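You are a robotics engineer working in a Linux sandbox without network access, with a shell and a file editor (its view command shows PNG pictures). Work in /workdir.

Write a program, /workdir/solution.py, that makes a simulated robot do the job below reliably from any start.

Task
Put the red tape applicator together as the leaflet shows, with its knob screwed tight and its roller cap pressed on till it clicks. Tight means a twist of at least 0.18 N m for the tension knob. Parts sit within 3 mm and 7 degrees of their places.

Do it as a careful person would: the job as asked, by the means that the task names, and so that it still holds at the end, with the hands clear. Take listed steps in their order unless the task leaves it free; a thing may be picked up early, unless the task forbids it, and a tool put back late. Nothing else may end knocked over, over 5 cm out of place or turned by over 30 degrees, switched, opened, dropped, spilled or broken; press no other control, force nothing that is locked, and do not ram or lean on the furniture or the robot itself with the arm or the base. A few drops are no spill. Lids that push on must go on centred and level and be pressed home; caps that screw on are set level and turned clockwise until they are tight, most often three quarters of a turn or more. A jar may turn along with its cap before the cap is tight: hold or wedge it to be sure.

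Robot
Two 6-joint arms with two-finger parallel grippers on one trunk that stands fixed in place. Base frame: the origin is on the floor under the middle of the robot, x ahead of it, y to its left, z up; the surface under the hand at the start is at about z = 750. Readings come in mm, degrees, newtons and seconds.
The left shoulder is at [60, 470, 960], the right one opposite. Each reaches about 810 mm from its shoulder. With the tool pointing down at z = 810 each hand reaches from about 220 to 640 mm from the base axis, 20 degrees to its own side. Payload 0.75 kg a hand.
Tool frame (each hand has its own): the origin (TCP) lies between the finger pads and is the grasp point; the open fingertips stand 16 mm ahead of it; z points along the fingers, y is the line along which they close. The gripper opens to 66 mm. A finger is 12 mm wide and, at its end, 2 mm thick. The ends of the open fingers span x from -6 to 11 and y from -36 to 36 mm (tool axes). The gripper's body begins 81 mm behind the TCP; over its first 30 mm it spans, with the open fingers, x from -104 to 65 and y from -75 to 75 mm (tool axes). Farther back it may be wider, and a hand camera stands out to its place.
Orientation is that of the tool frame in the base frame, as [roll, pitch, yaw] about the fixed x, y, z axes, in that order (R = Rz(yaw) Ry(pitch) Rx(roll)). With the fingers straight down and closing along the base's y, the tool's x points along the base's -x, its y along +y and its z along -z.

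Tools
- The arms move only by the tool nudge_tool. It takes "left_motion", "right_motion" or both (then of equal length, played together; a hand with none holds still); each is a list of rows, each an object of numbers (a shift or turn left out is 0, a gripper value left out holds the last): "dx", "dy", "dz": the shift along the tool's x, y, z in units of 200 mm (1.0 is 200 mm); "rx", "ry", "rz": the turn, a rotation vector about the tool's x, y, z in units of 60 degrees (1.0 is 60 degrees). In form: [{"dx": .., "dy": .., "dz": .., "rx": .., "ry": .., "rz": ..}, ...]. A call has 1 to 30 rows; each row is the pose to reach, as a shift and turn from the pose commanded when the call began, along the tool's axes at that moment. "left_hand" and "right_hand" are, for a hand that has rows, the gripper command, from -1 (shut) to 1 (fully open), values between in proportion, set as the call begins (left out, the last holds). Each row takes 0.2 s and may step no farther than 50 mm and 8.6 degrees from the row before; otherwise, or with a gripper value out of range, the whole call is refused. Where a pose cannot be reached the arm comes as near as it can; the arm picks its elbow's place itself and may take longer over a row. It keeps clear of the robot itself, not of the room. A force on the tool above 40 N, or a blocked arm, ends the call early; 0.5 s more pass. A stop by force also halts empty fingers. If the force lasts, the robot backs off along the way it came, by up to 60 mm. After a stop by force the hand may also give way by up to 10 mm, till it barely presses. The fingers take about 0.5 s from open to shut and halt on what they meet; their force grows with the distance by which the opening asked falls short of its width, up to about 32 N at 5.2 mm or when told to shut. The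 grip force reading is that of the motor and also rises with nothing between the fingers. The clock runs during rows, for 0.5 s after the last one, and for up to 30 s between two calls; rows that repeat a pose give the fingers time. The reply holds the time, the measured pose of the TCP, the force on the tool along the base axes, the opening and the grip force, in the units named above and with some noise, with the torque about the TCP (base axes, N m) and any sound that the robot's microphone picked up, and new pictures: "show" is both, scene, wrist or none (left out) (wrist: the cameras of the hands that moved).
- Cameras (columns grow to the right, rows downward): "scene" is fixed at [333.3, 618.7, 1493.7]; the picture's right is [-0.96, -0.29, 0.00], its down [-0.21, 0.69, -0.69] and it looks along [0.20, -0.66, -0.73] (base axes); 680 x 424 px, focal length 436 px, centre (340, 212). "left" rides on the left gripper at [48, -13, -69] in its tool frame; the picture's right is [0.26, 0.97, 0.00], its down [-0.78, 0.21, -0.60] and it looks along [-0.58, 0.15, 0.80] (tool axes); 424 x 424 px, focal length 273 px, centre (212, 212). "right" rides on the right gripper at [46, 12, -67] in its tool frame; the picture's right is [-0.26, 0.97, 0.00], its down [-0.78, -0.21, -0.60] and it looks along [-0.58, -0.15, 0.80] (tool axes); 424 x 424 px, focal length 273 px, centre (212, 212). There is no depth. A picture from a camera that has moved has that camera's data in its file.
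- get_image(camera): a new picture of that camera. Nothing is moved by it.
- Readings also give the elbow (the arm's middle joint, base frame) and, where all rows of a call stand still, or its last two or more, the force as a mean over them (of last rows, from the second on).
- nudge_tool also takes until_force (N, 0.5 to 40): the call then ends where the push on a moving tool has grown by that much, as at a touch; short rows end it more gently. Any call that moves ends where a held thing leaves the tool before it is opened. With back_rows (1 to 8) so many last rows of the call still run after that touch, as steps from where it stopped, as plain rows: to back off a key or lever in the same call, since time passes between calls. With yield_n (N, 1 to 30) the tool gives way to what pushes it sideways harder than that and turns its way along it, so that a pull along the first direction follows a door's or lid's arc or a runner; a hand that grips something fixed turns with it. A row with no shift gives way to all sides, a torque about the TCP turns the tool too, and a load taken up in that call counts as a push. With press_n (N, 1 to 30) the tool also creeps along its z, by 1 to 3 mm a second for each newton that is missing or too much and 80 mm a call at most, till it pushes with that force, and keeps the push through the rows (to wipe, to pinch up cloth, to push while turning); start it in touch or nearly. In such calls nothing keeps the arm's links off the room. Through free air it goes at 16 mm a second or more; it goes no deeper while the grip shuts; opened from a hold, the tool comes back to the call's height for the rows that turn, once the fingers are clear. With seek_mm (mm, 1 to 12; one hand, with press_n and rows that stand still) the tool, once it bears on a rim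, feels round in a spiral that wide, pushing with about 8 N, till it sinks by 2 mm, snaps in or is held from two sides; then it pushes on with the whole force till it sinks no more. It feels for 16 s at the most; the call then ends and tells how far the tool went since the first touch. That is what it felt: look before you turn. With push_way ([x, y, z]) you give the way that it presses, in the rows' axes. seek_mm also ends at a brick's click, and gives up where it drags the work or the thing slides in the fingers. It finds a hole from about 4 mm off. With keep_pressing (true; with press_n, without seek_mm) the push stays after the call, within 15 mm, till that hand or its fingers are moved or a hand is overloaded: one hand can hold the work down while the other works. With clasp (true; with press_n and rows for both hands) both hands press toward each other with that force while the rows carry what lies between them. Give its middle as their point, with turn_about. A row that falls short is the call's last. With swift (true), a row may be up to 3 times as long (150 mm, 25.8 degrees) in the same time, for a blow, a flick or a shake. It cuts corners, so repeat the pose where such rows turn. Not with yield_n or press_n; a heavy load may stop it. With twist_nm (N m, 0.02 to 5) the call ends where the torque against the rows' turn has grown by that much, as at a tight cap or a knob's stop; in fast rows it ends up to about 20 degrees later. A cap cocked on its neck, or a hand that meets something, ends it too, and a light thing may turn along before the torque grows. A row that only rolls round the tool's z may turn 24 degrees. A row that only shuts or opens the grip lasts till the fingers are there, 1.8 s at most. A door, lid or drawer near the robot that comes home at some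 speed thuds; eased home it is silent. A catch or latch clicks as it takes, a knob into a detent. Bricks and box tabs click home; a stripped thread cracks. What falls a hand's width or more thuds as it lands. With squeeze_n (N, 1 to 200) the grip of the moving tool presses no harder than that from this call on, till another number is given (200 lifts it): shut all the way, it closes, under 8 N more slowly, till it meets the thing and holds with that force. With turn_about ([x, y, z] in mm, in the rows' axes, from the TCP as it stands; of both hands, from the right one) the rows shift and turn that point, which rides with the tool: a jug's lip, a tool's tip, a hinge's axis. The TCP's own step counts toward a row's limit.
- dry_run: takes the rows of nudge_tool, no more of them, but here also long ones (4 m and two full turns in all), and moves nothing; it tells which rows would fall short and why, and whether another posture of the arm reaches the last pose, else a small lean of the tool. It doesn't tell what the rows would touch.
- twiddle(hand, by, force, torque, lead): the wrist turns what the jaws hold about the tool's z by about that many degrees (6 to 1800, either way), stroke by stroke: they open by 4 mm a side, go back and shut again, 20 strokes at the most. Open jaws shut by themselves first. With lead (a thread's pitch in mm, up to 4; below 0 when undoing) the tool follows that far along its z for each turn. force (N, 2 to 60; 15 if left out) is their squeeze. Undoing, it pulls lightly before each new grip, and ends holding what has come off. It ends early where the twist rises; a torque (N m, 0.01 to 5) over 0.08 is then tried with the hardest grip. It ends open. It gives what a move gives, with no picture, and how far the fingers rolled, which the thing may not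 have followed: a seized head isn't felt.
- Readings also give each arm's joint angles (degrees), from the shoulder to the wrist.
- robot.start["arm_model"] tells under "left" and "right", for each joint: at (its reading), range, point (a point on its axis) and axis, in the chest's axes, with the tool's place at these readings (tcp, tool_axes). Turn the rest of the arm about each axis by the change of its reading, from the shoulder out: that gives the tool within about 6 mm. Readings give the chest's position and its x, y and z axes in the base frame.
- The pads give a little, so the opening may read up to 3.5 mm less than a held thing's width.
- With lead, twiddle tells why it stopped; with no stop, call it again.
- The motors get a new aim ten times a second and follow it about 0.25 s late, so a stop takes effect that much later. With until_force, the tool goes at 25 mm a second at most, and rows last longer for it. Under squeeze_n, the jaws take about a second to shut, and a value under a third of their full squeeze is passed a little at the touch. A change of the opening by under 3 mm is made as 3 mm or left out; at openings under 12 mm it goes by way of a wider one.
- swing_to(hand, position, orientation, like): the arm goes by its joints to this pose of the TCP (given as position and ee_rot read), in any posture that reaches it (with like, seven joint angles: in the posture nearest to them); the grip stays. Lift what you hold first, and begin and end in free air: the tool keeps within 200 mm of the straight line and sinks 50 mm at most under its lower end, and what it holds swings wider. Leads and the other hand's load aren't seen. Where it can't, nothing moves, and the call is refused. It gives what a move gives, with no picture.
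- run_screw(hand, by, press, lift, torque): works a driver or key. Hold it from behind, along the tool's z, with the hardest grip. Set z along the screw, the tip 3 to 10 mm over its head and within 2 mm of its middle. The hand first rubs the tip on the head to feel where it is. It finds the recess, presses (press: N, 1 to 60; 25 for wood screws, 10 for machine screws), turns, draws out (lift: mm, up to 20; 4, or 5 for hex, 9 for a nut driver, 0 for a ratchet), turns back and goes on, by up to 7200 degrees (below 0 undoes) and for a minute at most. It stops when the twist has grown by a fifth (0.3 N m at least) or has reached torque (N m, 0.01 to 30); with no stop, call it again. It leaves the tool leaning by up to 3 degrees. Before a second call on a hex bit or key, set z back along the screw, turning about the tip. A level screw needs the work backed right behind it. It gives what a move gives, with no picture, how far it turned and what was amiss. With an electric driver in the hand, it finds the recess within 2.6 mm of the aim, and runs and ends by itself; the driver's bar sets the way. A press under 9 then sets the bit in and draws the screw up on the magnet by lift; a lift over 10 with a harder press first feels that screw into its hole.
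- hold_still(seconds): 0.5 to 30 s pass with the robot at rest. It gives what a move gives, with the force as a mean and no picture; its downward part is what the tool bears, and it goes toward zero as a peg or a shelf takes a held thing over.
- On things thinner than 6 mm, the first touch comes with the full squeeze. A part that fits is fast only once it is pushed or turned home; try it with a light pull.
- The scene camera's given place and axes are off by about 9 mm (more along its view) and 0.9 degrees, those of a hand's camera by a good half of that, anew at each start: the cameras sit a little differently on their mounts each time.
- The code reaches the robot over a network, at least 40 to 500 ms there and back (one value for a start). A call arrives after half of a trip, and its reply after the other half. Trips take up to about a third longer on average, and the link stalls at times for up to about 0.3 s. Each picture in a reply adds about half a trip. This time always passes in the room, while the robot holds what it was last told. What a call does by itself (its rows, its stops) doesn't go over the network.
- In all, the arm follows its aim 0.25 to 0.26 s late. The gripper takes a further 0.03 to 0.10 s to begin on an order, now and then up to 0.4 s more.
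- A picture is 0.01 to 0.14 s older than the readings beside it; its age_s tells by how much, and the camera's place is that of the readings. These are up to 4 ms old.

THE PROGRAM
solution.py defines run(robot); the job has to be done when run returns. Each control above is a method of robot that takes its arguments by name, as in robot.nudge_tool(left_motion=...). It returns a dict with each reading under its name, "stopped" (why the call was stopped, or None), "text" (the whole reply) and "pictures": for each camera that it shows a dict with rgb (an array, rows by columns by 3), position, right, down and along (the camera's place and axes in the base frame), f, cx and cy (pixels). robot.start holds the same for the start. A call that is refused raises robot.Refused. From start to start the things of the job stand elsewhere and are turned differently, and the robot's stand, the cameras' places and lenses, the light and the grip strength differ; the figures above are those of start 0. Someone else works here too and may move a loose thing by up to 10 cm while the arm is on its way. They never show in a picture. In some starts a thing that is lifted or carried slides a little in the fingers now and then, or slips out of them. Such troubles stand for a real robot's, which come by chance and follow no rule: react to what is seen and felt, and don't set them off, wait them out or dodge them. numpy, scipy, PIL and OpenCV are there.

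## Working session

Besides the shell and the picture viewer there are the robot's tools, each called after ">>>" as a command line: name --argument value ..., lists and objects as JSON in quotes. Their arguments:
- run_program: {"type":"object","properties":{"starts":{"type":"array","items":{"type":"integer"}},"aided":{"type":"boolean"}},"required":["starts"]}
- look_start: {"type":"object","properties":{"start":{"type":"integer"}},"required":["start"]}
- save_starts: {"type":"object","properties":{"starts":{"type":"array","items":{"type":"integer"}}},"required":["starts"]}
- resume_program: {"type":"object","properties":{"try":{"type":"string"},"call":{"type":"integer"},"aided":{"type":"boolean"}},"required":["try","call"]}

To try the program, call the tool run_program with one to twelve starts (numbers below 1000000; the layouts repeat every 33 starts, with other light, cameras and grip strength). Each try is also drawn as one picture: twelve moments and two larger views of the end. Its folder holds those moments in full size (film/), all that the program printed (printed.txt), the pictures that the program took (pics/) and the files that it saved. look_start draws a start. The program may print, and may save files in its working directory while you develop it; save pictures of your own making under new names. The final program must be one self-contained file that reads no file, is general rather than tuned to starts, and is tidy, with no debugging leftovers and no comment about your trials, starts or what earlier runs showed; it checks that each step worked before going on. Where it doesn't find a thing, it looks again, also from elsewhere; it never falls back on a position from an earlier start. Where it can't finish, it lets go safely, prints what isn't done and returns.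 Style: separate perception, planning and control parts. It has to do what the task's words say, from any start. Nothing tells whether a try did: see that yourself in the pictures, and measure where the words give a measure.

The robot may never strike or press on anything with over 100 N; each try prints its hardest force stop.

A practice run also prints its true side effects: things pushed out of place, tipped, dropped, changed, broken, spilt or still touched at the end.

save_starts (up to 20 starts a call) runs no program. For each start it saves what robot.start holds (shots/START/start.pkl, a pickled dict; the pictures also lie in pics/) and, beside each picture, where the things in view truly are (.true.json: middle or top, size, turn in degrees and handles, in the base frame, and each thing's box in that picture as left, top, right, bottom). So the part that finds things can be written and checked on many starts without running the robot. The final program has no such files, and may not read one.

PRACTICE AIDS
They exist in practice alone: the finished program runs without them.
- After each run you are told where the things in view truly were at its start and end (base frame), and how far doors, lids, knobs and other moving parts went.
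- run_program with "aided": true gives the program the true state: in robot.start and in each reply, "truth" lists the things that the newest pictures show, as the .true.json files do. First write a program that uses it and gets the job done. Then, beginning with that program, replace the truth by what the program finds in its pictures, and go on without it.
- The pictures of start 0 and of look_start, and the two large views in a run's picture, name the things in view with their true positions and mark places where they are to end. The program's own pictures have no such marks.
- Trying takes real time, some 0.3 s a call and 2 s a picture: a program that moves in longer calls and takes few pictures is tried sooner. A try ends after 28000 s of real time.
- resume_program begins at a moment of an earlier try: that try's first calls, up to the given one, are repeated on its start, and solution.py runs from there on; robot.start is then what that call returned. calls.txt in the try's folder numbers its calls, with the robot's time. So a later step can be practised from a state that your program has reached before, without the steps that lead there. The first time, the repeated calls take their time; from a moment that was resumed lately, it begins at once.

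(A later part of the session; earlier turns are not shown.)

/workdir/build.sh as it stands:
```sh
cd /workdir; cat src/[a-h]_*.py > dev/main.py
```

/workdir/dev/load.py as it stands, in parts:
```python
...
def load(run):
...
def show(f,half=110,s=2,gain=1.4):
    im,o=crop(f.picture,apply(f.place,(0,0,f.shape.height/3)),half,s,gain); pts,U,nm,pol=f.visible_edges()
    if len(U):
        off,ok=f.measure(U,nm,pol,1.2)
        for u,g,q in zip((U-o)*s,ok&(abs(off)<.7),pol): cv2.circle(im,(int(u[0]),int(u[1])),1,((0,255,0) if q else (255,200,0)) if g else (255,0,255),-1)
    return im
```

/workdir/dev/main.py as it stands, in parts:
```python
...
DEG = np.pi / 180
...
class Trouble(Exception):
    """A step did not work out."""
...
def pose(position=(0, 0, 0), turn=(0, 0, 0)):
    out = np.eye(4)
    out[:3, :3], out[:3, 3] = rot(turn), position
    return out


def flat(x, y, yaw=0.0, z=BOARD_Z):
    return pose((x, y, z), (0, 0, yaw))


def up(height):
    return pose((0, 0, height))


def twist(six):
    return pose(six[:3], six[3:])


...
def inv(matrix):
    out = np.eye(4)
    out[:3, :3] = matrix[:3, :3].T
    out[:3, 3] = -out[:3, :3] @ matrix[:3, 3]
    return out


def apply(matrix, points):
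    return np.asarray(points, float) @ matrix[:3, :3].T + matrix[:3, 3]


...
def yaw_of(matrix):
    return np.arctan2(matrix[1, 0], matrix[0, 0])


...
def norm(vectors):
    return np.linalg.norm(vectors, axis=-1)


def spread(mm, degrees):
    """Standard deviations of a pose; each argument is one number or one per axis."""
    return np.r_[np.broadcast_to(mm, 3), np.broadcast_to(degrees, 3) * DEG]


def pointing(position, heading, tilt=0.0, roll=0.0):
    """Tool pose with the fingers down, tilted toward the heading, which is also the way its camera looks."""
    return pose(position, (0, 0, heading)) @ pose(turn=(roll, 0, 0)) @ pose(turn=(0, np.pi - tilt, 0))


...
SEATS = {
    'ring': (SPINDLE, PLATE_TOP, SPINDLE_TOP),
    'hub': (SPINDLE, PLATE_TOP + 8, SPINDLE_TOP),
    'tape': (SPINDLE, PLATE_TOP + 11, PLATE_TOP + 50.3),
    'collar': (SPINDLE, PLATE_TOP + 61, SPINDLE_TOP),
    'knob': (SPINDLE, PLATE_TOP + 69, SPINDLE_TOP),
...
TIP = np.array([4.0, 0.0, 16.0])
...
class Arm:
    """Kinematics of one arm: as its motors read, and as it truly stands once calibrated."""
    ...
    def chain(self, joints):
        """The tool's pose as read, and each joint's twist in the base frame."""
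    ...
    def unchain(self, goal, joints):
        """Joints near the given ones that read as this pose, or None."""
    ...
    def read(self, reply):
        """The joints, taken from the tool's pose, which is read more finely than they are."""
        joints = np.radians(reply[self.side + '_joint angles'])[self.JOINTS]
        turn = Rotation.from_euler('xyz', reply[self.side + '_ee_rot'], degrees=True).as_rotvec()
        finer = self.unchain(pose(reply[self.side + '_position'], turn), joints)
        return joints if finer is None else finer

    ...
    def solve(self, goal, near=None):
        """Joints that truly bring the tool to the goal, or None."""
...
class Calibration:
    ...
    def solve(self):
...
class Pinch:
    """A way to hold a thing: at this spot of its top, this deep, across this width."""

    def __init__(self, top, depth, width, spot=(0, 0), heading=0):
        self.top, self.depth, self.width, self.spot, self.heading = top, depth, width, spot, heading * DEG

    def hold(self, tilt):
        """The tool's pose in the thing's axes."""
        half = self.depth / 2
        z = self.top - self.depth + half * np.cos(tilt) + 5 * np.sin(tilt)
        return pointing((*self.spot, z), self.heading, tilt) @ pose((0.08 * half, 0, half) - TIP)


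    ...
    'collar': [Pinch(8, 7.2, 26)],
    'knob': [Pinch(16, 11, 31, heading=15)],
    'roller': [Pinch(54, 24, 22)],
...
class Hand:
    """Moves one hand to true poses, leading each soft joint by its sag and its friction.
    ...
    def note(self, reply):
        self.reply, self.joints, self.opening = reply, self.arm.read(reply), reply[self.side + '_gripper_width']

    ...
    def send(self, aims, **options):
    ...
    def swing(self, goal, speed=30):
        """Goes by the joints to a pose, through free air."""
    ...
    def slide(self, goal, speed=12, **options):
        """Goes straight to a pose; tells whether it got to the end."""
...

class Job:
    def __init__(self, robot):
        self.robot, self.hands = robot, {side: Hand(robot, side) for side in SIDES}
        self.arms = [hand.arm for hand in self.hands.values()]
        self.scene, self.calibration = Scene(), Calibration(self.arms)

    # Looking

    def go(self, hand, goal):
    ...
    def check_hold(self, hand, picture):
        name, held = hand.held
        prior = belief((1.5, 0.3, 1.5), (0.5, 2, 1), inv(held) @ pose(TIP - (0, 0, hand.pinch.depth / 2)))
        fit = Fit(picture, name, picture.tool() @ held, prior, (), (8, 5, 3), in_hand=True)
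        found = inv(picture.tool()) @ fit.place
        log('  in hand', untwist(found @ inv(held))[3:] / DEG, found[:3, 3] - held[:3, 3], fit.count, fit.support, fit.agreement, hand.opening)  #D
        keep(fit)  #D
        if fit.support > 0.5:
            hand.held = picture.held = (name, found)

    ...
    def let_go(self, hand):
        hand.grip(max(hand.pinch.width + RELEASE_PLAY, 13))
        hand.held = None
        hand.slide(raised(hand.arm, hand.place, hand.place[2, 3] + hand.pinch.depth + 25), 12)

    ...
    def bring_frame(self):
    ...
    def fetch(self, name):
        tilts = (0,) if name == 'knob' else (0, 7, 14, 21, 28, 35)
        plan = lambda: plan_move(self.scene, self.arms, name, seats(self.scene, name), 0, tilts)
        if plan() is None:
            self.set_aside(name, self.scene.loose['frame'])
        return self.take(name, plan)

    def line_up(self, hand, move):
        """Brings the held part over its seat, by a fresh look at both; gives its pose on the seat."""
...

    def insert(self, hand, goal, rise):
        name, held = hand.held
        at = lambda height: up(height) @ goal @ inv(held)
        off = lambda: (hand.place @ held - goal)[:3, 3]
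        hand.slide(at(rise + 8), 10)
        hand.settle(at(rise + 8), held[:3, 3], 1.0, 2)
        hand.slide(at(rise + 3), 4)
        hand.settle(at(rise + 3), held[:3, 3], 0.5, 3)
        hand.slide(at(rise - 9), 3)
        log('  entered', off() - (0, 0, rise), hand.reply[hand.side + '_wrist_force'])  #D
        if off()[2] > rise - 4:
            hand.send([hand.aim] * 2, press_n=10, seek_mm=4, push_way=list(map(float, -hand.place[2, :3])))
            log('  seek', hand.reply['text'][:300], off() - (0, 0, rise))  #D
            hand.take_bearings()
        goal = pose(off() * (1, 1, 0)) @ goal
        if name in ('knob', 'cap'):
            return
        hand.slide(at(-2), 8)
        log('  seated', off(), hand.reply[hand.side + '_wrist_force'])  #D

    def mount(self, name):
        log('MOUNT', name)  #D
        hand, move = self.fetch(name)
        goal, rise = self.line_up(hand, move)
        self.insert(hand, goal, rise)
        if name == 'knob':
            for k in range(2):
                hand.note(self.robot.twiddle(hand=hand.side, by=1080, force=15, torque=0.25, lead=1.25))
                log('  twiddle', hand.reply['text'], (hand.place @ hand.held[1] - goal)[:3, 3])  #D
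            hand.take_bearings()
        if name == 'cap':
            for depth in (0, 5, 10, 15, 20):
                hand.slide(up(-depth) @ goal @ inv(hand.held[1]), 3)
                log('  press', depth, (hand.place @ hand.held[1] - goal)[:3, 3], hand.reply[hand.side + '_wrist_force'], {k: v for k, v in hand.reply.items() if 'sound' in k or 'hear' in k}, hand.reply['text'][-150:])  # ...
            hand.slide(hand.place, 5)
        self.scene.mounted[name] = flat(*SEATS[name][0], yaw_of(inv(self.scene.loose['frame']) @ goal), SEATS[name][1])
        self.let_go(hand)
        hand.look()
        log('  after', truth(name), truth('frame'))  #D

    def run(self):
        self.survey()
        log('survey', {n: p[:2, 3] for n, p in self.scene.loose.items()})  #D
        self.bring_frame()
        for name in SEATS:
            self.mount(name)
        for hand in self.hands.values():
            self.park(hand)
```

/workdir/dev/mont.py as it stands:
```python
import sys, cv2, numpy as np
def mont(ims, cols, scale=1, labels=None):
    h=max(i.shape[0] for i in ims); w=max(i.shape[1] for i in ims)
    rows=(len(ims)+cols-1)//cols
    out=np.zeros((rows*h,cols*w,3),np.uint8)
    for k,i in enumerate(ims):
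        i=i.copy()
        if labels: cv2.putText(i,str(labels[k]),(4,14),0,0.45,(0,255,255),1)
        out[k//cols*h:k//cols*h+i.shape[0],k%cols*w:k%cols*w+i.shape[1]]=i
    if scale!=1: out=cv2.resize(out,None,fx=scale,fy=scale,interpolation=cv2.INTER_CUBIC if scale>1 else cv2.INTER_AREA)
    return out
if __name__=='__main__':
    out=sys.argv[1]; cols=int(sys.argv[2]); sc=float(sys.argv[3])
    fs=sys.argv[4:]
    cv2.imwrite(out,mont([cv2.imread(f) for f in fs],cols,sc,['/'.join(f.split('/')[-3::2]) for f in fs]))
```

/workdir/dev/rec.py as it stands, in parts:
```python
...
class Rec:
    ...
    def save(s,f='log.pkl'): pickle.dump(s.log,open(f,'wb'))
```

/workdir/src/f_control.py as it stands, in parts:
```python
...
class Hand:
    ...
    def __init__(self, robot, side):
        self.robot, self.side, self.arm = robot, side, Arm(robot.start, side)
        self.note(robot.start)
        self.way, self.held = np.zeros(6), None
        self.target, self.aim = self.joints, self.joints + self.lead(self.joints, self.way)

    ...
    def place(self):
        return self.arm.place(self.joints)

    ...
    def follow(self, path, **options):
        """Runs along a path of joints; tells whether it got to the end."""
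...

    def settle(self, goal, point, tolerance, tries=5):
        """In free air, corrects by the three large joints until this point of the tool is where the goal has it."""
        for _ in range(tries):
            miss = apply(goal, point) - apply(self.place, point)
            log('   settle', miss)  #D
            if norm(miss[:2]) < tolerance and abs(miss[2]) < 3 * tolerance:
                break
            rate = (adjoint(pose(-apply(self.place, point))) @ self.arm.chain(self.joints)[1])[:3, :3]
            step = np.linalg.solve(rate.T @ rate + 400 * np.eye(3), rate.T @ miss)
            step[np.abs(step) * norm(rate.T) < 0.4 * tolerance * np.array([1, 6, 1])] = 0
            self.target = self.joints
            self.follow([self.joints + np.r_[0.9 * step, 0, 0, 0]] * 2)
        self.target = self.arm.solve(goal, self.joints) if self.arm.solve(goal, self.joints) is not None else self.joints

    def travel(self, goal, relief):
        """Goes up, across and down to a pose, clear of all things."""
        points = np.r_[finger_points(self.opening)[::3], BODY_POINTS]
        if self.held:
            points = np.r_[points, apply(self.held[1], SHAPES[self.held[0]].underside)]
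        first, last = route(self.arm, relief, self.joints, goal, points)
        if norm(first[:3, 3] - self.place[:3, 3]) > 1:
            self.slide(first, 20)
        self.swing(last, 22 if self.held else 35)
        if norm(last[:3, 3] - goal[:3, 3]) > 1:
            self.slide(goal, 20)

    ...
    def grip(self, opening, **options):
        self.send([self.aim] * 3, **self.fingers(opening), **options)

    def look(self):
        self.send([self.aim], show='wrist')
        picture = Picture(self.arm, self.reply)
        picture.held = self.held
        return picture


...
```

```bash
cd /workdir; cut -c1-420 runs/012_start3/out.txt
```

```text
28   cal right (163 0.97 0.83)
30   cal right (210 1.00 0.97)
33   cal right (235 0.82 0.87)
35   cal right None
40   cal left (151 0.97 0.92)
42   cal left (160 0.94 0.85)
45   cal left None
47   cal left (220 0.92 0.88)
47 survey frame=[398.8 25.5] ring=[253.1 228.9] cap=[305.1 -147.4] grip=[252.6 -195.3] tape=[346.5 361.6] hub=[402.8 200.4] holder=[416.7 -205.7] bar=[416.7 -205.7] roller=[360.1 -254.2] knob=[515.7 19.0] collar=[286.5 77.5]
47 frame to [380.0 0.0] -90.00 ()
47  take frame left tilt 0.00 price 0.45 [398.8 25.5 758.0]
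49   seen ([399.2 25.6 758.0] -90.21 0.99 0.95) T[396 24 758 y-90 t0]
50    settle [-0.6 0.3 -1.9]
51    settle [-0.9 0.7 -1.2]
52    settle [0.0 -0.8 1.4]
54   gripped [0.1 -0.4 -2.0] [0.4 -0.2 -2.1] 7.00 32.80
56   in hand [-0.2 -0.1 0.1] [-0.2 0.1 -0.5] 286 0.95 0.89 7.00
57    settle [1.9 -1.1 2.6]
58    settle [1.2 0.6 2.1]
59   set down [-0.6 -1.8 0.4]
65   search frame [379.4 -1.8 758.0] [378.8 -2.0 758.2]
65 MOUNT ring
66  take ring left tilt 0.00 price 0.01 [253.1 228.9 758.0]
68   seen ([253.0 229.4 758.1] 0.73 0.96 0.97) T[250 228 758 y-55 t0]
69    settle [0.9 1.1 -1.2]
70    settle [1.2 0.4 -1.7]
71    settle [-2.2 -0.5 0.3]
73   gripped [1.7 0.0 -0.3] [-0.8 -1.7 -0.6] 30.60 33.30
75   in hand [-0.0 -0.4 0.1] [-0.1 0.0 -0.2] 80 1.00 0.99 30.60
77   in hand [-0.2 -0.5 -0.4] [-0.1 0.1 0.1] 79 0.99 0.81 30.60
77   frame [378.7 -1.5 758.2] [-0.2 0.2 -90.5] 122 0.98 0.83 T[376 -3 758 y-90 t0]
79    settle [-0.8 0.1 -1.2]
80    settle [-0.6 0.5 -0.7]
81    settle [0.3 -1.0 2.6]
82    settle [0.5 -0.7 -2.6]
84   entered [0.1 -0.7 -9.7] (2.80 -2.60 2.50)
85   seated [0.5 -1.8 0.2] (1.10 -1.00 6.70)
88   after T[365 20 761 y-72 t0] T[376 -5 758 y-90 t0]
88 MOUNT hub
88  take hub left tilt 0.00 price 0.30 [402.8 200.4 758.0]
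92   seen ([402.9 200.7 758.8] -0.25 0.99 0.98) T[400 200 758 y-90 t0]
93    settle [-1.2 0.8 -0.8]
94    settle [-1.5 -0.3 -1.3]
95    settle [0.3 0.6 0.4]
96   gripped [-0.4 -0.6 -0.4] [-1.2 -0.6 -0.3] 20.50 33.20
98   in hand [0.2 -0.4 -0.4] [0.3 -0.1 -0.2] 218 0.99 0.92 20.50
100   in hand [-0.0 -0.0 -0.1] [0.0 0.0 0.1] 217 0.95 0.89 20.50
100   frame [378.5 -3.5 757.8] [0.1 0.1 -90.0] 45 1.00 0.86 T[376 -5 758 y-90 t0]
102    settle [0.8 -0.1 -0.5]
103    settle [0.7 -0.2 0.6]
104    settle [-0.4 0.9 1.2]
105    settle [0.1 -0.2 -0.6]
106   entered [0.0 1.3 -8.2] (-3.30 3.90 1.60)
107   seated [-0.0 -0.0 0.6] (-0.40 1.20 4.20)
110   after T[364 22 769 y-90 t0] T[376 -5 758 y-90 t0]
110 MOUNT tape
110  take tape left tilt 0.00 price 0.71 [346.5 361.6 758.0]
113   seen ([346.4 361.8 758.2] -0.47 1.00 0.99) T[343 361 758 y19 t0]
114    settle [-1.3 -0.4 0.0]
115    settle [-1.5 -0.8 -0.4]
116    settle [0.6 -0.6 0.4]
118   gripped [-1.4 0.9 -0.9] [-1.3 0.3 -0.8] 12.20 33.00
120   in hand [0.1 -0.2 -0.1] [1.4 -0.1 0.1] 155 0.92 0.89 12.20
122   in hand [0.1 -0.0 0.2] [-0.2 -0.0 0.4] 154 0.56 0.64 12.20
122   frame [378.6 -3.2 757.9] [0.2 0.2 -89.9] 44 0.95 0.95 T[376 -5 758 y-90 t0]
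124    settle [0.0 1.5 -0.4]
125    settle [0.6 0.5 1.0]
126    settle [0.5 -0.2 1.0]
127    settle [1.2 -1.3 3.7]
128    settle [-0.9 1.6 -2.0]
130   entered [0.8 1.1 -7.7] (0.90 -2.30 1.20)
131   seated [0.2 -0.3 0.2] (-1.40 -0.70 2.70)
134   after T[365 22 772 y6 t0] T[376 -5 758 y-90 t0]
134 MOUNT collar
134  take collar left tilt 0.00 price 0.56 [286.5 77.5 758.0]
139   seen ([287.5 78.2 758.0] 1.31 1.00 0.89) T[284 77 758 y-34 t0]
140    settle [-0.2 1.1 -0.6]
141    settle [-0.9 0.9 0.6]
142    settle [-0.0 0.1 -1.2]
143   gripped [-0.0 -0.1 1.2] [0.0 0.3 1.2] 24.50 32.40
145   in hand [-0.0 -0.1 -0.0] [0.4 0.1 0.0] 58 0.93 0.84 24.50
148   in hand [-0.1 0.2 -0.1] [0.0 0.0 -0.0] 58 0.91 0.86 24.50
148   frame [378.6 -3.4 758.1] [-0.0 0.1 -90.0] 87 0.97 0.89 T[376 -5 758 y-90 t0]
150    settle [0.1 0.8 -0.8]
151    settle [0.5 0.5 -1.2]
152    settle [1.0 -0.3 2.2]
153    settle [-0.7 0.8 -0.1]
155   entered [0.9 0.3 -7.5] (1.00 -1.30 3.10)
156   seated [-0.0 0.3 -0.0] (-2.70 1.50 4.50)
159   after T[365 21 822 y-33 t0] T[376 -5 758 y-90 t0]
159 MOUNT knob
159  take knob left tilt 28.00 price 7.30 [515.7 19.0 758.0]
163   seen ([516.2 19.8 758.3] 22.98 0.97 0.86) T[513 19 758 y113 t0]
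164    settle [-0.1 0.4 -1.3]
165    settle [0.3 -0.3 -1.4]
166   gripped [-0.4 0.3 1.4] [-1.5 1.0 -0.0] 30.80 33.30
168   in hand [0.1 0.1 -0.1] [0.5 0.0 -0.6] 75 0.97 0.67 30.80
171    settle [-0.4 2.0 -2.2]
172    settle [-0.1 0.5 -0.4]
173   set down [-0.1 -0.2 0.3]
175  take knob left tilt 0.00 price 0.75 [399.9 139.8 758.0]
178   seen ([400.4 139.8 758.3] 0.47 1.00 0.93) T[398 139 758 y150 t0]
179    settle [-0.3 0.3 -0.8]
180    settle [-0.4 0.6 0.0]
181    settle [-0.2 0.2 0.7]
182   gripped [0.1 -0.2 -0.7] [-0.2 0.1 -1.0] 30.80 33.20
184   in hand [-0.1 0.2 0.3] [0.1 0.1 -0.1] 78 1.00 0.86 30.80
187   in hand [-0.1 0.0 0.0] [0.0 0.0 -0.1] 79 1.00 0.87 30.80
187   frame [378.2 -3.3 758.2] [-0.1 0.1 -90.0] 65 1.00 0.91 T[376 -5 758 y-90 t0]
189    settle [-1.6 1.5 -0.7]
190    settle [0.7 -2.0 3.0]
192    settle [-0.9 -0.3 0.2]
193    settle [0.8 0.3 1.4]
194    settle [1.6 -0.4 -0.6]
196   entered [1.0 -2.4 0.1] (4.60 -4.50 14.00)
197   seek t: 414.7
left_position: [364.7, 27.6, 855.8]
left_ee_rot: [-179.3, 0.6, 135.6]
left_wrist_force: [11.0, -12.5, 9.6]
left_mean force: [1.12, -1.9, 10.64]
left_torque: [0.11, 0.15, -0.12]
left_gripper_width: 30.8
left_grasp_force: 33.5
left_joint angles: [55.2, 42.6, 0.0, 63.8, 0.6, 72.9, 10.6]
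left_e [-3.0 3.9 -4.0]
198   twiddle t: 480.5
left_position: [361.9, 29.7, 829.1]
left_ee_rot: [-179.9, 2.9, -50.5]
left_wrist_force: [-1.7, 2.9, 1.2]
left_mean force: [-1.43, 3.02, 1.14]
left_torque: [-0.13, -0.02, 0.07]
left_gripper_width: 65.9
left_grasp_force: 0.0
left_joint angles: [55.5, 46.6, 0.0, 61.7, 0.2, 74.5, -175.1]
left_elbow: [207.1, 257.1, 1123.1]
right_position: [289.2, -422.9, 1012.0]
right_ee_rot: [-178.1, 0.1, 179.5]
right_wrist_force: [0.4, -0.2, -0.2]
right_mean force: [-0.15, -0.07, 0.16]
right_torque: [0.0, -0.01, 0.0]
right_gripper_width: 65.9
right_grasp_force: 0.2
right_joint angles: [13.2, -22.7, 0.0, 121.9, -1.8, 81.2, 13.9]
right_elbow: [1.1, -484.1, 1260.1]
chest position: [0.0, -0.0, 959.9]
chest axes: [[1.0, 0.0, 0.0], [0.0, 1.0, 0.0], [0.0, 0.0, 1.0]]
fingers rolled: 137.0
strokes: 5 [-2.2 2.1 -19.7]
199   twiddle t: 553.5
left_position: [362.3, 27.3, 834.4]
left_ee_rot: [-178.9, 3.9, -51.0]
left_wrist_force: [3.1, -4.6, 1.3]
left_mean force: [2.92, -4.31, 0.58]
left_torque: [0.01, 0.08, 0.12]
left_gripper_width: 65.5
left_grasp_force: 0.0
left_joint angles: [56.0, 47.7, 0.0, 58.6, -0.8, 77.6, -174.9]
left_elbow: [206.9, 252.9, 1118.0]
right_position: [289.2, -422.9, 1012.0]
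right_ee_rot: [-178.1, 0.1, 179.5]
right_wrist_force: [0.4, 0.4, -0.2]
right_mean force: [-0.15, -0.19, -0.03]
right_torque: [-0.01, 0.02, 0.03]
right_gripper_width: 65.9
right_grasp_force: 0.2
right_joint angles: [13.2, -22.7, 0.0, 121.9, -1.8, 81.2, 13.9]
right_elbow: [1.1, -484.1, 1260.1]
chest position: [0.0, -0.0, 959.9]
chest axes: [[1.0, 0.0, 0.0], [0.0, 1.0, 0.0], [0.0, 0.0, 1.0]]
fingers rolled: 3.0
strokes: 3 [-1.8 0.1 -14.5]
Traceback (most recent call last):
  File "solution.py", line 19, in run
    try: Job(R).run()
         ~~~~~~~~~~^^
  File "/workdir/dev/main.py", line 1413, in run
    self.mount(name)
    ~~~~~~~~~~^^^^^^
  File "/workdir/dev/main.py", line 1404, in mount
    self.let_go(hand)
    ~~~~~~~~~~~^^^^^^
  File "/workdir/dev/main.py", line 1319, in let_go
    hand.slide(raised(hand.arm, hand.place, hand.place[2, 3] + hand.pinch.depth + 25), 12)
    ~~~~~~~~~~^^^^^^^^^^^^^^^^^^^^^^^^^^^^^^^^^^^^^^^^^^^^^^^^^^^^^^^^^^^^^^^^^^^^^^^^^^^^
  File "/workdir/dev/main.py", line 1113, in slide
    raise Trouble('a pose is out of reach')
main.Trouble: a pose is out of reach

200 end t 555.10
```

```bash
cd /workdir; python3 - <<'E'
import pickle
L=pickle.load(open('runs/012_start3/log.pkl','rb'))
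for i in (196,197,198,199):
    n,k,r=L[i]; print(i,n,{a:b for a,b in k.items() if 'motion' not in a}); print({a:b for a,b in r.items() if not a.startswith(('left','right','chest','pict','text','known','truth','tag'))}); print(r['text'].split('chest axes')[1][60:])
E
tail -5 runs/012_start3/calls.txt | cut -c1-300; ls runs/012_start3/film
```

```text
196 nudge_tool {}
{'stopped': None, 't': 397.9}
, 1.0]]
197 nudge_tool {'press_n': 10, 'seek_mm': 4, 'push_way': [0.017289128944334736, 0.001302775415422548, 0.9998496831006968]}
{'stopped': None, 't': 414.7, 'the left tool went since the first touch': [-4.1, 6.5, -3.9]}

198 twiddle {'hand': 'left', 'by': 1080, 'force': 15, 'torque': 0.25, 'lead': 1.25}
{'stopped': None, 't': 480.5, 'fingers rolled': 137.0, 'strokes': 5}
s rolled: 137.0
strokes: 5
199 twiddle {'hand': 'left', 'by': 1080, 'force': 15, 'torque': 0.25, 'lead': 1.25}
{'stopped': None, 't': 553.5, 'fingers rolled': 3.0, 'strokes': 3}
s rolled: 3.0
strokes: 3
196 397.9 s nudge_tool
197 414.7 s nudge_tool
198 480.5 s twiddle
199 553.5 s twiddle
200 555.1 s nudge_tool
00_0s.png
01_26s.png
02_48s.png
03_85s.png
04_109s.png
05_150s.png
06_177s.png
07_223s.png
08_262s.png
09_324s.png
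10_381s.png
11_555s.png
```

View /workdir/runs/012_start3/film.png

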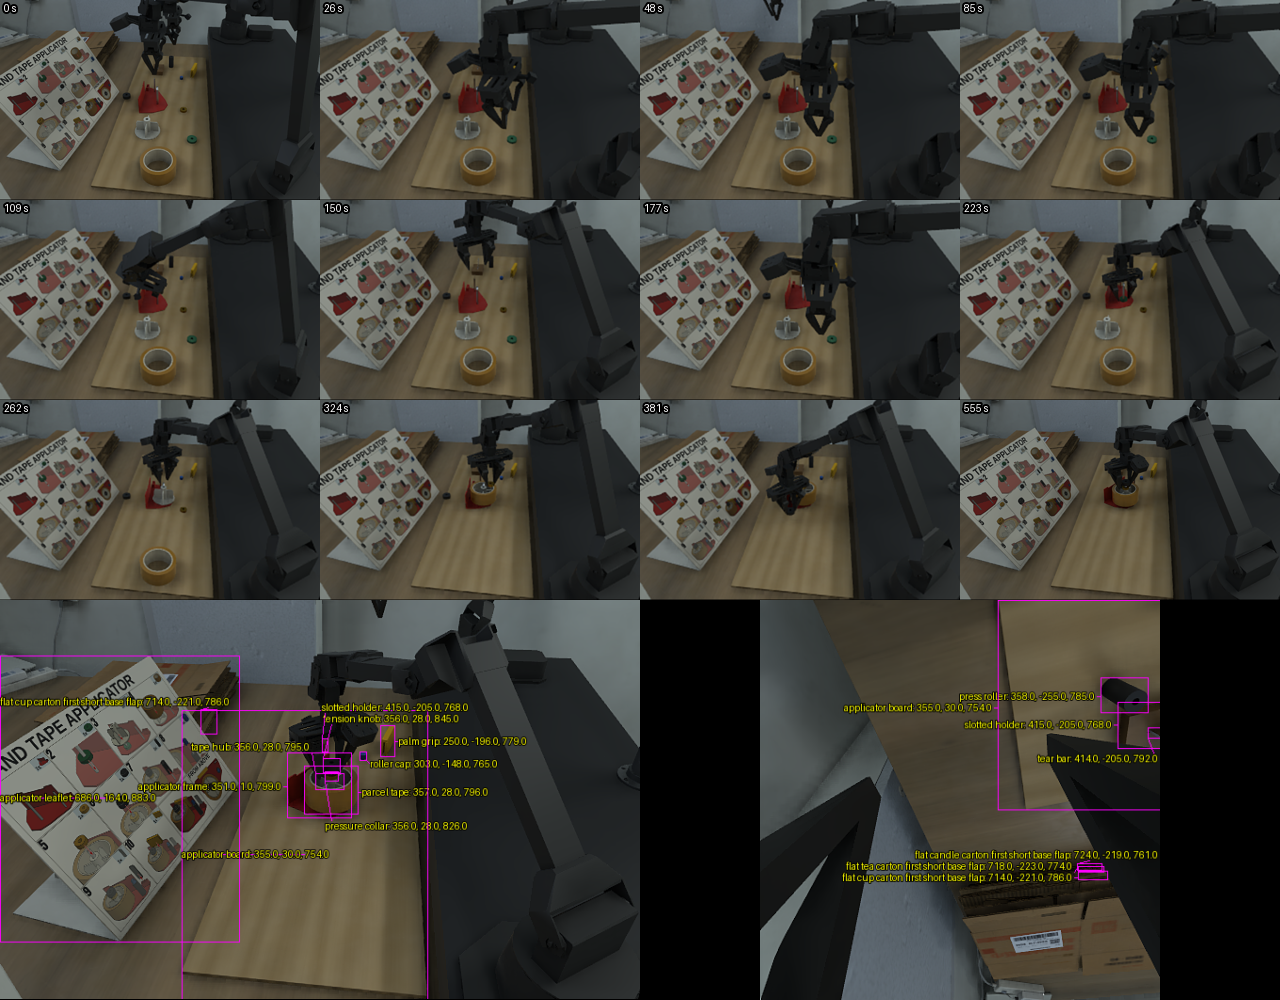

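```bash
cd /workdir/dev; cat > t9.py <<'E'
from load import *
L=pickle.load(open(f'/workdir/runs/{sys.argv[1]}/log.pkl','rb')); a=Arm(L[0][2],'left'); j=a.read(L[0][2])
aim=j+np.array([0,-.72-.9*np.sin(j[1]),-.52,0,0,0])*DEG
lo,hi=int(sys.argv[2]),int(sys.argv[3])
for i,(n,k,r) in enumerate(L[:hi]):
    if 'left_motion' not in k: continue
    P=a.chain(aim)[0]; new=aim
    for w in k['left_motion']: new=a.unchain(P@twist(np.array(list(w.values()))*spread(200,60)),new)
    q=a.read(r)
    f=lambda v:' '.join('%5.2f'%x for x in v/DEG)
    if i>=lo and abs(new-aim).max()<4*DEG: print(i,len(k['left_motion']),'daim',f(new-aim),'| dq',f(q-j),'| lead',f(new-q))
    aim,j=new,q
E
python3 t9.py 012_start3 77 86; python3 t9.py 012_start3 122 131;  python3 t9.py 012_start3 187 197
```

```text
77 1 daim  0.00  0.00  0.00  0.00  0.00  0.00 | dq  0.01  0.03 -0.05  0.00  0.02  0.01 | lead  0.45 -0.88 -0.50 -0.16 -0.29 -0.36
79 4 daim -0.01  0.79  2.35 -0.00 -2.54  0.02 | dq  0.11  1.07  1.02 -0.13 -1.90 -0.29 | lead  0.38 -0.79  0.16 -0.09 -0.29  0.01
80 3 daim -0.01  0.28  0.46  0.00 -0.73  0.00 | dq  0.04  0.36  0.40  0.00 -0.76  0.03 | lead  0.33 -0.88  0.22 -0.09 -0.27 -0.02
81 2 daim  0.03  0.00  0.14 -0.00  0.00  0.00 | dq  0.01  0.03  0.59 -0.04 -0.33  0.01 | lead  0.36 -0.91 -0.23 -0.05  0.06 -0.03
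82 2 daim  0.03 -1.81 -0.70  0.00 -0.01 -0.00 | dq  0.02 -0.56  0.02  0.04  0.24  0.01 | lead  0.37 -2.17 -0.95 -0.09 -0.19 -0.04
83 2 daim -0.00  2.03 -0.48 -0.00  0.01  0.00 | dq  0.04  0.28 -0.12 -0.09 -0.27  0.06 | lead  0.33 -0.42 -1.30 -0.00  0.09 -0.10
84 8 daim -0.01  0.73  1.73 -0.00 -1.71  0.01 | dq  0.01  0.73  1.21  0.03 -2.14 -0.02 | lead  0.31 -0.42 -0.78 -0.03  0.52 -0.07
122 1 daim  0.00  0.00  0.00  0.00  0.00  0.00 | dq  0.02 -0.05  0.09 -0.03 -0.13  0.02 | lead  0.53 -0.62 -1.30 -0.14  0.24  0.38
125 2 daim -0.07 -0.00  0.27  0.00 -0.00  0.00 | dq  0.01  0.01  0.28 -0.05 -0.07  0.02 | lead -0.22 -0.68 -0.61 -0.16  0.44 -0.21
126 3 daim -0.00  0.26  0.47 -0.00 -0.73  0.01 | dq -0.02  0.36  0.31 -0.05 -0.45 -0.02 | lead -0.19 -0.78 -0.45 -0.12  0.16 -0.18
127 2 daim -0.03 -0.00 -0.33 -0.00 -0.00 -0.00 | dq -0.02  0.54 -0.49  0.06  0.56  0.07 | lead -0.21 -1.32 -0.28 -0.17 -0.40 -0.25
128 2 daim -0.04 -1.91 -0.62 -0.00 -0.01  0.00 | dq -0.02 -0.46 -0.28 -0.03 -0.18 -0.11 | lead -0.22 -2.78 -0.62 -0.14 -0.22 -0.14
129 2 daim -0.00 -0.00  1.05  0.00 -0.00  0.00 | dq -0.12 -0.41  1.00  0.03 -0.49 -0.03 | lead -0.10 -2.37 -0.57 -0.17  0.27 -0.11
130 8 daim -0.01  2.34  0.99  0.00 -1.70  0.04 | dq  0.00  0.89  0.60 -0.05 -1.27  0.00 | lead -0.11 -0.91 -0.18 -0.12 -0.16 -0.07
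187 1 daim  0.00  0.00  0.00  0.00  0.00  0.00 | dq  0.01  0.00 -0.04 -0.00  0.04  0.01 | lead  0.49 -1.93 -1.16 -0.18  0.32  0.65
189 4 daim -0.00  0.83  2.57  0.00 -2.80 -0.00 | dq -0.03  0.80  1.56 -0.16 -2.74 -0.04 | lead -0.06 -0.95  0.40 -0.18 -0.12  0.04
190 2 daim  0.21  0.00  0.47  0.00  0.00 -0.00 | dq  0.01  0.12  0.50 -0.03  0.40  0.01 | lead  0.15 -1.07  0.37 -0.15 -0.52  0.02
191 2 daim  0.25  0.01 -1.10 -0.01  0.01  0.00 | dq -0.03  0.06 -0.20 -0.07 -0.25 -0.02 | lead  0.42 -1.12 -0.54 -0.08 -0.25  0.04
192 3 daim -0.00  0.27  1.24  0.00 -0.75 -0.00 | dq -0.00 -0.03  0.58  0.05 -0.86 -0.02 | lead  0.42 -0.83  0.12 -0.13 -0.14  0.06
193 2 daim  0.20  0.00  0.07  0.00  0.00 -0.00 | dq  0.21  0.05  0.14 -0.08 -0.08  0.03 | lead  0.40 -0.88  0.06 -0.04 -0.06  0.03
194 2 daim -0.40 -1.74 -0.01 -0.01  0.00  0.00 | dq -0.02 -0.29  0.15  0.12  0.22 -0.04 | lead  0.03 -2.33 -0.10 -0.17 -0.28  0.08
195 2 daim -0.26  1.80 -1.05  0.00 -0.01 -0.00 | dq  0.01  0.21 -0.33 -0.07 -0.28  0.03 | lead -0.25 -0.74 -0.82 -0.10 -0.01  0.05
196 8 daim -0.00  0.71  1.78  0.01 -1.73 -0.00 | dq -0.04 -0.12  0.82 -0.02 -1.41 -0.05 | lead -0.21  0.09  0.14 -0.08 -0.33  0.10
```

```bash
cd /workdir; cp solution.py dev/harness.py; cat > solution.py <<'E'
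import sys; sys.path.insert(0,'/workdir/dev')
import main; from main import *; from rec import *
def run(robot):
    R=Rec(robot); out=open('out.txt','w'); main.log=lambda *a:None
    h=Hand(R,'left'); G=pointing((370,30,900),-0.9); h.swing(up(30)@G); h.slide(G)
    def series(tag,f,n):
        Q=[];P=[]
        for k in range(n): f(k); Q.append(h.joints/DEG); P.append(apply(h.place,TIP))
        Q=np.array(Q);P=np.array(P); print(tag,'t',h.reply['t'],file=out)
        for j in (0,1,2,4): print('  J',j,' '.join('%5.2f'%x for x in Q[:,j]-Q[0,j]),file=out)
        print('  std',P.std(0).round(2),file=out)
    series('hold',lambda k:h.note(R.hold_still(seconds=0.5)),16)
    series('still1',lambda k:h.send([h.aim]),16)
    series('still5',lambda k:h.send([h.aim]*5),12)
    series('J2 .1',lambda k:h.send([h.aim+np.array([0,.1,0,0,0,0])*DEG]),16)
    series('J4 .1',lambda k:h.send([h.aim+np.array([0,0,.1,0,0,0])*DEG]),16)
    series('J4 -.1',lambda k:h.send([h.aim-np.array([0,0,.1,0,0,0])*DEG]),16)
    series('J6 .1',lambda k:h.send([h.aim+np.array([0,0,0,0,.1,0])*DEG]),16)
    series('J1 .1',lambda k:h.send([h.aim+np.array([.1,0,0,0,0,0])*DEG]),16)
    out.close(); R.save()
E
```

```text
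(no output)
```

>>> run_program --starts '[3]'

```text
start 3: the program ran to its end; ended at 114 s after 126 calls; force stops 0; side effects: none; picture: runs/013_start3/film.png
truly, at the start (base frame, mm): applicator frame middle [396.0, 24.0, 799.0], turned -90.0 degrees; brake ring middle [250.0, 228.0, 762.0], turned -56.0 degrees; tape hub middle [400.0, 200.0, 784.0], turned -90.0 degrees; parcel tape middle [343.0, 361.0, 782.0], turned 19.0 degrees; pressure collar middle [284.0, 77.0, 762.0], turned -34.0 degrees; press roller middle [358.0, -255.0, 785.0], turned 80.0 degrees; tear bar middle [413.0, -205.0, 792.0], turned -90.0 degrees; palm grip middle [250.0, -196.0, 779.0], turned 77.0 degrees; tension knob middle [513.0, 19.0, 766.0], turned 113.0 degrees; roller cap middle [303.0, -148.0, 765.0], turned -117.0 degrees; slotted holder middle [415.0, -205.0, 768.0], turned -90.0 degrees; applicator board middle [355.0, 30.0, 754.0], turned -90.0 degrees; applicator leaflet middle [686.0, 164.0, 883.0], turned -100.0 degrees; flat cup carton first short base flap middle [714.0, -221.0, 786.0], turned to 0.1 degrees (shut 90.0, open 0.0); marker pen middle [505.0, 525.0, 759.0], turned 7.0 degrees; used tissue carton first short base flap middle [742.0, -207.0, 818.0], turned to -8.8 degrees (shut 90.0, open 0.0)
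truly, at the end (base frame, mm): applicator frame middle [316.0, -37.0, 799.0], turned -84.0 degrees; brake ring middle [250.0, 228.0, 762.0], turned -56.0 degrees; tape hub middle [400.0, 200.0, 784.0], turned -90.0 degrees; parcel tape middle [343.0, 361.0, 782.0], turned 19.0 degrees; pressure collar middle [284.0, 77.0, 762.0], turned -34.0 degrees; press roller middle [358.0, -255.0, 785.0], turned 80.0 degrees; tear bar middle [413.0, -205.0, 792.0], turned -90.0 degrees; palm grip middle [250.0, -196.0, 779.0], turned 77.0 degrees; tension knob middle [513.0, 19.0, 766.0], turned 113.0 degrees; roller cap middle [303.0, -148.0, 765.0], turned -117.0 degrees; applicator board middle [355.0, 30.0, 754.0], turned -90.0 degrees; slotted holder middle [415.0, -205.0, 768.0], turned -90.0 degrees; applicator leaflet middle [686.0, 164.0, 883.0], turned -100.0 degrees; flat cup carton first short base flap middle [714.0, -221.0, 786.0], turned to 0.1 degrees (shut 90.0, open 0.0); used tissue carton first short base flap middle [742.0, -207.0, 818.0], turned to -8.8 degrees (shut 90.0, open 0.0); flat tea carton first short base flap middle [718.0, -223.0, 774.0], turned to 0.1 degrees (shut 90.0, open 0.0)
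truly, parts that move: flat cup carton first short base flap turns from 90 (shut) to 0 (open) degrees: 0.1 at the start, 0.1 to 0.1 on the way, 0.1 at the end; used tissue carton first short base flap turns from 90 (shut) to 0 (open) degrees: -8.8 at the start, -8.8 to -8.8 on the way, -8.8 at the end; flat tea carton first short base flap turns from 90 (shut) to 0 (open) degrees: 0.1 at the start, 0.1 to 0.1 on the way, 0.1 at the end
```

```bash
cd /workdir; cat runs/013_start3/out.txt
```

```text
hold t 21.7
  J 0  0.00 -0.01  0.04  0.05  0.07  0.08  0.08  0.06  0.06  0.06  0.06  0.09  0.10  0.10  0.11  0.11
  J 1  0.00  0.03  0.02 -0.01  0.13  0.13  0.10  0.06  0.14  0.14  0.12  0.08  0.16  0.17  0.16  0.18
  J 2  0.00  0.04  0.12  0.21 -0.03  0.02  0.12  0.22  0.11  0.13  0.22  0.33  0.21  0.23  0.27  0.23
  J 4  0.00  0.03 -0.04 -0.10  0.10  0.06 -0.02 -0.08  0.05  0.04 -0.03 -0.11  0.03  0.00 -0.03 -0.01
  std [0.41 0.23 0.86]
still1 t 33.9
  J 0  0.00  0.00  0.00  0.00  0.01  0.01  0.04  0.04  0.04  0.04  0.04  0.04  0.05  0.05  0.03  0.03
  J 1  0.00 -0.03 -0.03  0.07  0.05  0.06  0.02  0.03  0.03  0.02  0.02  0.03  0.02  0.02  0.09  0.09
  J 2  0.00  0.08  0.09 -0.06 -0.04 -0.02  0.09  0.10  0.12  0.14  0.15  0.17  0.21  0.21  0.12  0.13
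  J 4  0.00 -0.05 -0.06  0.10  0.08  0.07 -0.02 -0.03 -0.05 -0.06 -0.08 -0.09 -0.12 -0.12 -0.00 -0.02
  std [0.24 0.08 0.46]
still5 t 52.6
  J 0  0.00  0.00  0.01  0.01  0.02  0.02  0.07  0.07  0.07  0.08  0.11  0.11
  J 1  0.00  0.00 -0.01 -0.00  0.00  0.01  0.00  0.10  0.10  0.11  0.16  0.16
  J 2  0.00  0.01  0.05  0.06  0.05  0.06  0.09 -0.06 -0.04 -0.05 -0.12 -0.12
  J 4  0.00 -0.02 -0.04 -0.06 -0.06 -0.07 -0.09  0.07  0.05  0.04  0.06  0.06
  std [0.16 0.16 0.29]
J2 .1 t 65.0
  J 0  0.00 -0.01 -0.01 -0.03 -0.02 -0.03 -0.04 -0.06 -0.05 -0.06 -0.06 -0.06 -0.06 -0.05 -0.05 -0.06
  J 1  0.00 -0.02 -0.01 -0.07 -0.06 -0.06  0.30  0.41  0.55  0.54  0.52  0.53  0.75  0.88  0.99  1.01
  J 2  0.00  0.05  0.06  0.28  0.63  0.71  0.42  0.49  0.34  0.38  0.42  0.44  0.45  0.34  0.24  0.21
  J 4  0.00 -0.03 -0.05 -0.31 -0.57 -0.65  0.38  0.30  0.20 -0.22 -0.25 -0.27  0.30  0.07  0.17  0.18
  std [0.89 1.25 3.65]
J4 .1 t 77.4
  J 0  0.00  0.01  0.00  0.04  0.03  0.01  0.01  0.05  0.03  0.03  0.02  0.02  0.00  0.00  0.02  0.02
  J 1  0.00 -0.01  0.08  0.13  0.12  0.15  0.19  0.16  0.14  0.22  0.22  0.26  0.29  0.32  0.26  0.32
  J 2  0.00  0.04 -0.06  0.20  0.25  0.37  0.35  0.42  0.55  0.45  0.74  0.68  0.68  0.65  0.98  0.90
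  J 4  0.00 -0.03 -0.01  0.27  0.24 -0.13 -0.04 -0.07 -0.09  0.03  0.34  0.26  0.13  0.23 -0.03  0.09
  std [1.07 1.48 2.32]
J4 -.1 t 89.7
  J 0  0.00 -0.01 -0.02 -0.02  0.02 -0.01 -0.02  0.00  0.02 -0.00 -0.01 -0.00 -0.01  0.01 -0.01  0.02
  J 1  0.00 -0.01 -0.06 -0.05  0.01  0.01  0.07  0.01  0.08  0.12  0.07  0.11  0.24  0.23  0.26  0.29
  J 2  0.00  0.06  0.12  0.09  0.02  0.02 -0.14 -0.04 -0.27 -0.52 -0.41 -0.54 -1.17 -1.16 -1.21 -1.27
  J 4  0.00 -0.05  0.04  0.26  0.48  0.17  0.37  0.24  0.39  0.30  0.14  0.33  0.73  0.34  0.34  0.68
  std [1.02 1.5  1.5 ]
J6 .1 t 102.0
  J 0  0.00 -0.04 -0.03 -0.04 -0.04 -0.01  0.01  0.01  0.01 -0.02 -0.01 -0.01 -0.01 -0.01 -0.01 -0.00
  J 1  0.00 -0.03 -0.00 -0.04 -0.05 -0.04 -0.02 -0.02 -0.02  0.02  0.00  0.00 -0.01  0.08 -0.01  0.01
  J 2  0.00  0.03 -0.00  0.07  0.11  0.10  0.09  0.09  0.09  0.04  0.07  0.07  0.07 -0.10  0.06  0.02
  J 4  0.00 -0.11 -0.10 -0.23 -0.26  0.04  0.13  0.13  0.13  0.44  0.43  0.43  0.84  1.02  0.85  0.87
  std [0.87 1.2  0.13]
J1 .1 t 114.2
  J 0  0.00  0.01 -0.00 -0.00  0.12  0.21  0.32  0.42  0.49  0.50  0.51  0.52  0.52  0.53  0.54  0.53
  J 1  0.00 -0.06 -0.01 -0.07 -0.05 -0.06 -0.04 -0.08 -0.01  0.01  0.02  0.04  0.06  0.08  0.07  0.03
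  J 2  0.00  0.13  0.05  0.18  0.16  0.12  0.12  0.17  0.05  0.01 -0.01 -0.04 -0.08 -0.12 -0.10 -0.03
  J 4  0.00 -0.17 -0.14  0.19  0.30  0.24  0.21  0.20  0.26  0.28  0.28  0.30  0.32  0.34  0.33  0.20
  std [1.82 1.08 0.06]
```

```bash
cd /workdir; python3 - <<'E'
p='/workdir/src/e_planning.py'; s=open(p).read()
s=s.replace('''    def __init__(self, top, depth, width, spot=(0, 0), heading=0):
        self.top, self.depth, self.width, self.spot, self.heading = top, depth, width, spot, heading * DEG
''','''    def __init__(self, top, depth, width, spot=(0, 0), heading=0, on_axis=False):
        self.top, self.depth, self.width, self.spot, self.heading = top, depth, width, spot, heading * DEG
        self.pad = np.array([0 if on_axis else TIP[0] - 0.04 * depth, 0, TIP[2] - depth / 2])
''')
s=s.replace('''        half = self.depth / 2
        z = self.top - self.depth + half * np.cos(tilt) + 5 * np.sin(tilt)
        return pointing((*self.spot, z), self.heading, tilt) @ pose((0.08 * half, 0, half) - TIP)
''','''        z = self.top - self.depth + self.depth / 2 * np.cos(tilt) + (8.9 - self.pad[0]) * np.sin(tilt)
        return pointing((*self.spot, z), self.heading, tilt) @ pose(-self.pad)
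''')
s=s.replace("Pinch(16, 11, 31, heading=15)","Pinch(16, 11, 31, heading=15, on_axis=True)")
open(p,'w').write(s)
p='/workdir/src/f_control.py'; s=open(p).read()
a=s.index("    def settle("); b=s.index("    def travel(")
s=s[:a]+'''    def shift(self, step, speed=4, **options):
        return self.slide(pose(step) @ self.arm.place(self.target), speed, **options)

    def settle(self, goal, point, tolerance, tries=4):
        """In free air, corrects until this point of the tool is where the goal has it."""
        for _ in range(tries):
            miss = apply(goal, point) - apply(self.place, point)
            log('   settle', miss)  #D
            if norm(miss[:2]) < tolerance and abs(miss[2]) < 2 * tolerance:
                break
            self.shift(0.7 * miss * (1, 1, abs(miss[2]) > tolerance))
        self.target = self.arm.solve(goal, self.joints) if self.arm.solve(goal, self.joints) is not None else self.joints

    def roll(self, angle, step=8 * DEG, sink=0, **options):
        """Turns the hand about its own axis by the last joint, counter-clockwise from above; may sink meanwhile."""
        lower = self.arm.solve(up(-sink) @ self.arm.place(self.target), self.target)
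        change = (lower - self.target) + np.r_[np.zeros(5), angle]
        return self.follow([self.target + change * share for share in np.linspace(0, 1, int(abs(angle) / step) + 2)[1:]],
                           **options)

'''+s[b:]
open(p,'w').write(s)
p='/workdir/src/g_job.py'; s=open(p).read()
s=s.replace("pose(TIP - (0, 0, hand.pinch.depth / 2))","pose(hand.pinch.pad)")
a=s.index("    def insert("); b=s.index("    def run(")
s=s[:a]+'''    def insert(self, hand, goal, rise):
        """Lowers the held part into its guide, feeling about if it bears on the rim; gives where it then is."""
        name, held = hand.held
        at = lambda height: up(height) @ goal @ inv(held)
        off = lambda: (hand.place @ held - goal)[:3, 3] - (0, 0, rise)
        hand.slide(at(rise + 9), 10)
        hand.settle(at(rise + 9), held[:3, 3], 1.5, 2)
        hand.slide(at(rise + 4), 4)
        hand.settle(at(rise + 4), held[:3, 3], 0.6)
        hand.slide(at(rise - 6), 3)
        log('  entered', off(), hand.reply[hand.side + '_wrist_force'])  #D
        for spot in np.repeat(FEELING, 2, 0):
            if off()[2] < -2.5:
                return pose(off() * (1, 1, 0)) @ goal
            hand.shift((goal[:3, :3] @ (*spot, 0) - off()) * (1, 1, 0), 1.5)
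            log('   feel', spot, off() @ goal[:3, :3], hand.reply[hand.side + '_wrist_force'])  #D
        raise Trouble(f'the {name} does not go in')

    def screw(self, hand, goal):
        held = hand.held[1]
        for stroke in range(7):
            while hand.target[5] > -130 * DEG:
                hand.roll(-30 * DEG, 6 * DEG)
                r = hand.reply
                log('   turn', hand.joints[5] / DEG, 'lag', (hand.aim - hand.joints)[5] / DEG, 'tq', r[hand.side + '_torque'][2], (hand.place @ held - goal)[:3, 3], r[hand.side + '_wrist_force'], r['text'].split('chest axes')[1][56:])  #D
                if abs(hand.aim - hand.joints)[5] > 3 * DEG:
                    break
            hand.look()
            log('  stroke', truth('frame'), truth('knob'))  #D
            if abs(hand.aim - hand.joints)[5] > 3 * DEG:
                break
            here = hand.place
            hand.slide(here)
            hand.grip(45)
            hand.roll(270 * DEG)
            hand.settle(here @ pose(turn=(0, 0, -270 * DEG)), held[:3, 3], 0.7)
            hand.grip(0)
            hand.shift((0, 0, -6))

    def mount(self, name):
        log('MOUNT', name)  #D
        hand, move = self.fetch(name)
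        goal, rise = self.line_up(hand, move)
        self.finish(hand, name, goal, rise)

    def finish(self, hand, name, goal, rise):
        save(self, 'finish', hand, name, goal, rise)  #D
        goal = self.insert(hand, goal, rise)
        held = hand.held[1]
        if name == 'knob':
            self.screw(hand, goal)
        elif name == 'cap':
            for depth in (0, 5, 10, 15, 20):
                hand.slide(up(-depth) @ goal @ inv(held), 3)
                log('  press', depth, (hand.place @ held - goal)[:3, 3], hand.reply[hand.side + '_wrist_force'], hand.reply['text'].split('chest axes')[1][56:])  #D
            hand.slide(hand.place, 5)
        else:
            hand.slide(up(-2) @ goal @ inv(held), 8)
            log('  seated', (hand.place @ held - goal)[:3, 3], hand.reply[hand.side + '_wrist_force'])  #D
        self.scene.mounted[name] = flat(*SEATS[name][0], yaw_of(inv(self.scene.loose['frame']) @ goal), SEATS[name][1])
        self.let_go(hand)
        hand.look()
        log('  after', truth(name), truth('frame'))  #D

'''+s[b:]
s=s.replace('''class Job:''','''FEELING = np.array([(0, 0), (0, 2), (0, -2), (1, -2), (1, 2), (-1, 2), (-1, -2), (2, -2.5), (2, 2.5), (-2, 2.5), (-2, -2.5), (0, 3), (0, -3)])


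class Job:''')
s=s.replace('''        self.bring_frame()
        for name in SEATS:
            self.mount(name)
''','''        self.assemble()

    def assemble(self):
        save(self, 'assemble')  #D
        if not self.scene.mounted:
            self.bring_frame()
        for name in SEATS:
            if name not in self.scene.mounted:
                save(self, 'assemble')  #D
                self.mount(name)
''')
open(p,'w').write(s)
E
cat > dev/harness.py <<'E'
import sys, os, traceback; sys.path.insert(0,'/workdir/dev')
import main; from main import *; from rec import *
np.set_printoptions(precision=1,suppress=True,linewidth=200)
def fmt(a):
    if isinstance(a,(float,np.floating)): return '%.2f'%a
    if isinstance(a,(tuple,list)): return '('+' '.join(map(fmt,a))+')'
    if isinstance(a,dict): return ' '.join(f'{k}={fmt(v)}' for k,v in a.items())
    if isinstance(a,np.ndarray) and a.ndim==1: return '['+' '.join('%.1f'%x for x in a)+']'
    return str(a)
def run(robot):
    R=Rec(robot); out=open('out.txt','w'); base=[0]
    N=lambda: len(R.log)-1+base[0]
    main.log=lambda *a: print(N(),*map(fmt,a),file=out,flush=True)
    def truth(n):
        t=R.truth.get(n); return t and 'T[%.0f %.0f %.0f y%.0f t%.0f]'%(*t['centre'][:2],t['foot_top_z'][0],t['yaw'],t['tilt'])
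    main.truth=truth
    def keep(f):
        import load; cv2.imwrite('fit_%03d_%s.jpg'%(N(),f.name),load.show(f,212,2,1.3))
    main.keep=keep
    class P(pickle.Pickler):
        def persistent_id(s,o): return 'R' if o is R else None
    class U(pickle.Unpickler):
        def persistent_load(s,i): return R
    def save(job,method,*args):
        with open('ck_%d.pkl'%N(),'wb') as f: P(f).dump((job,method,args))
        main.log('ck',method)
    main.save=save
    try:
        if robot.start['t']>0:
            f=open('/workdir/resume.txt').read().split(); base[0]=int(f[1])
            job,method,args=U(open(f'/workdir/runs/{f[0]}/ck_{f[1]}.pkl','rb')).load()
            getattr(job,method)(*args)
            if method!='assemble': job.assemble()
        else: Job(R).run()
    except Exception: print(traceback.format_exc()[-900:],file=out,flush=True)
    finally: main.log('end t',R.log[-1][2]['t']); R.save()
E
cp dev/harness.py solution.py; sh build.sh
```

```text
(no output)
```

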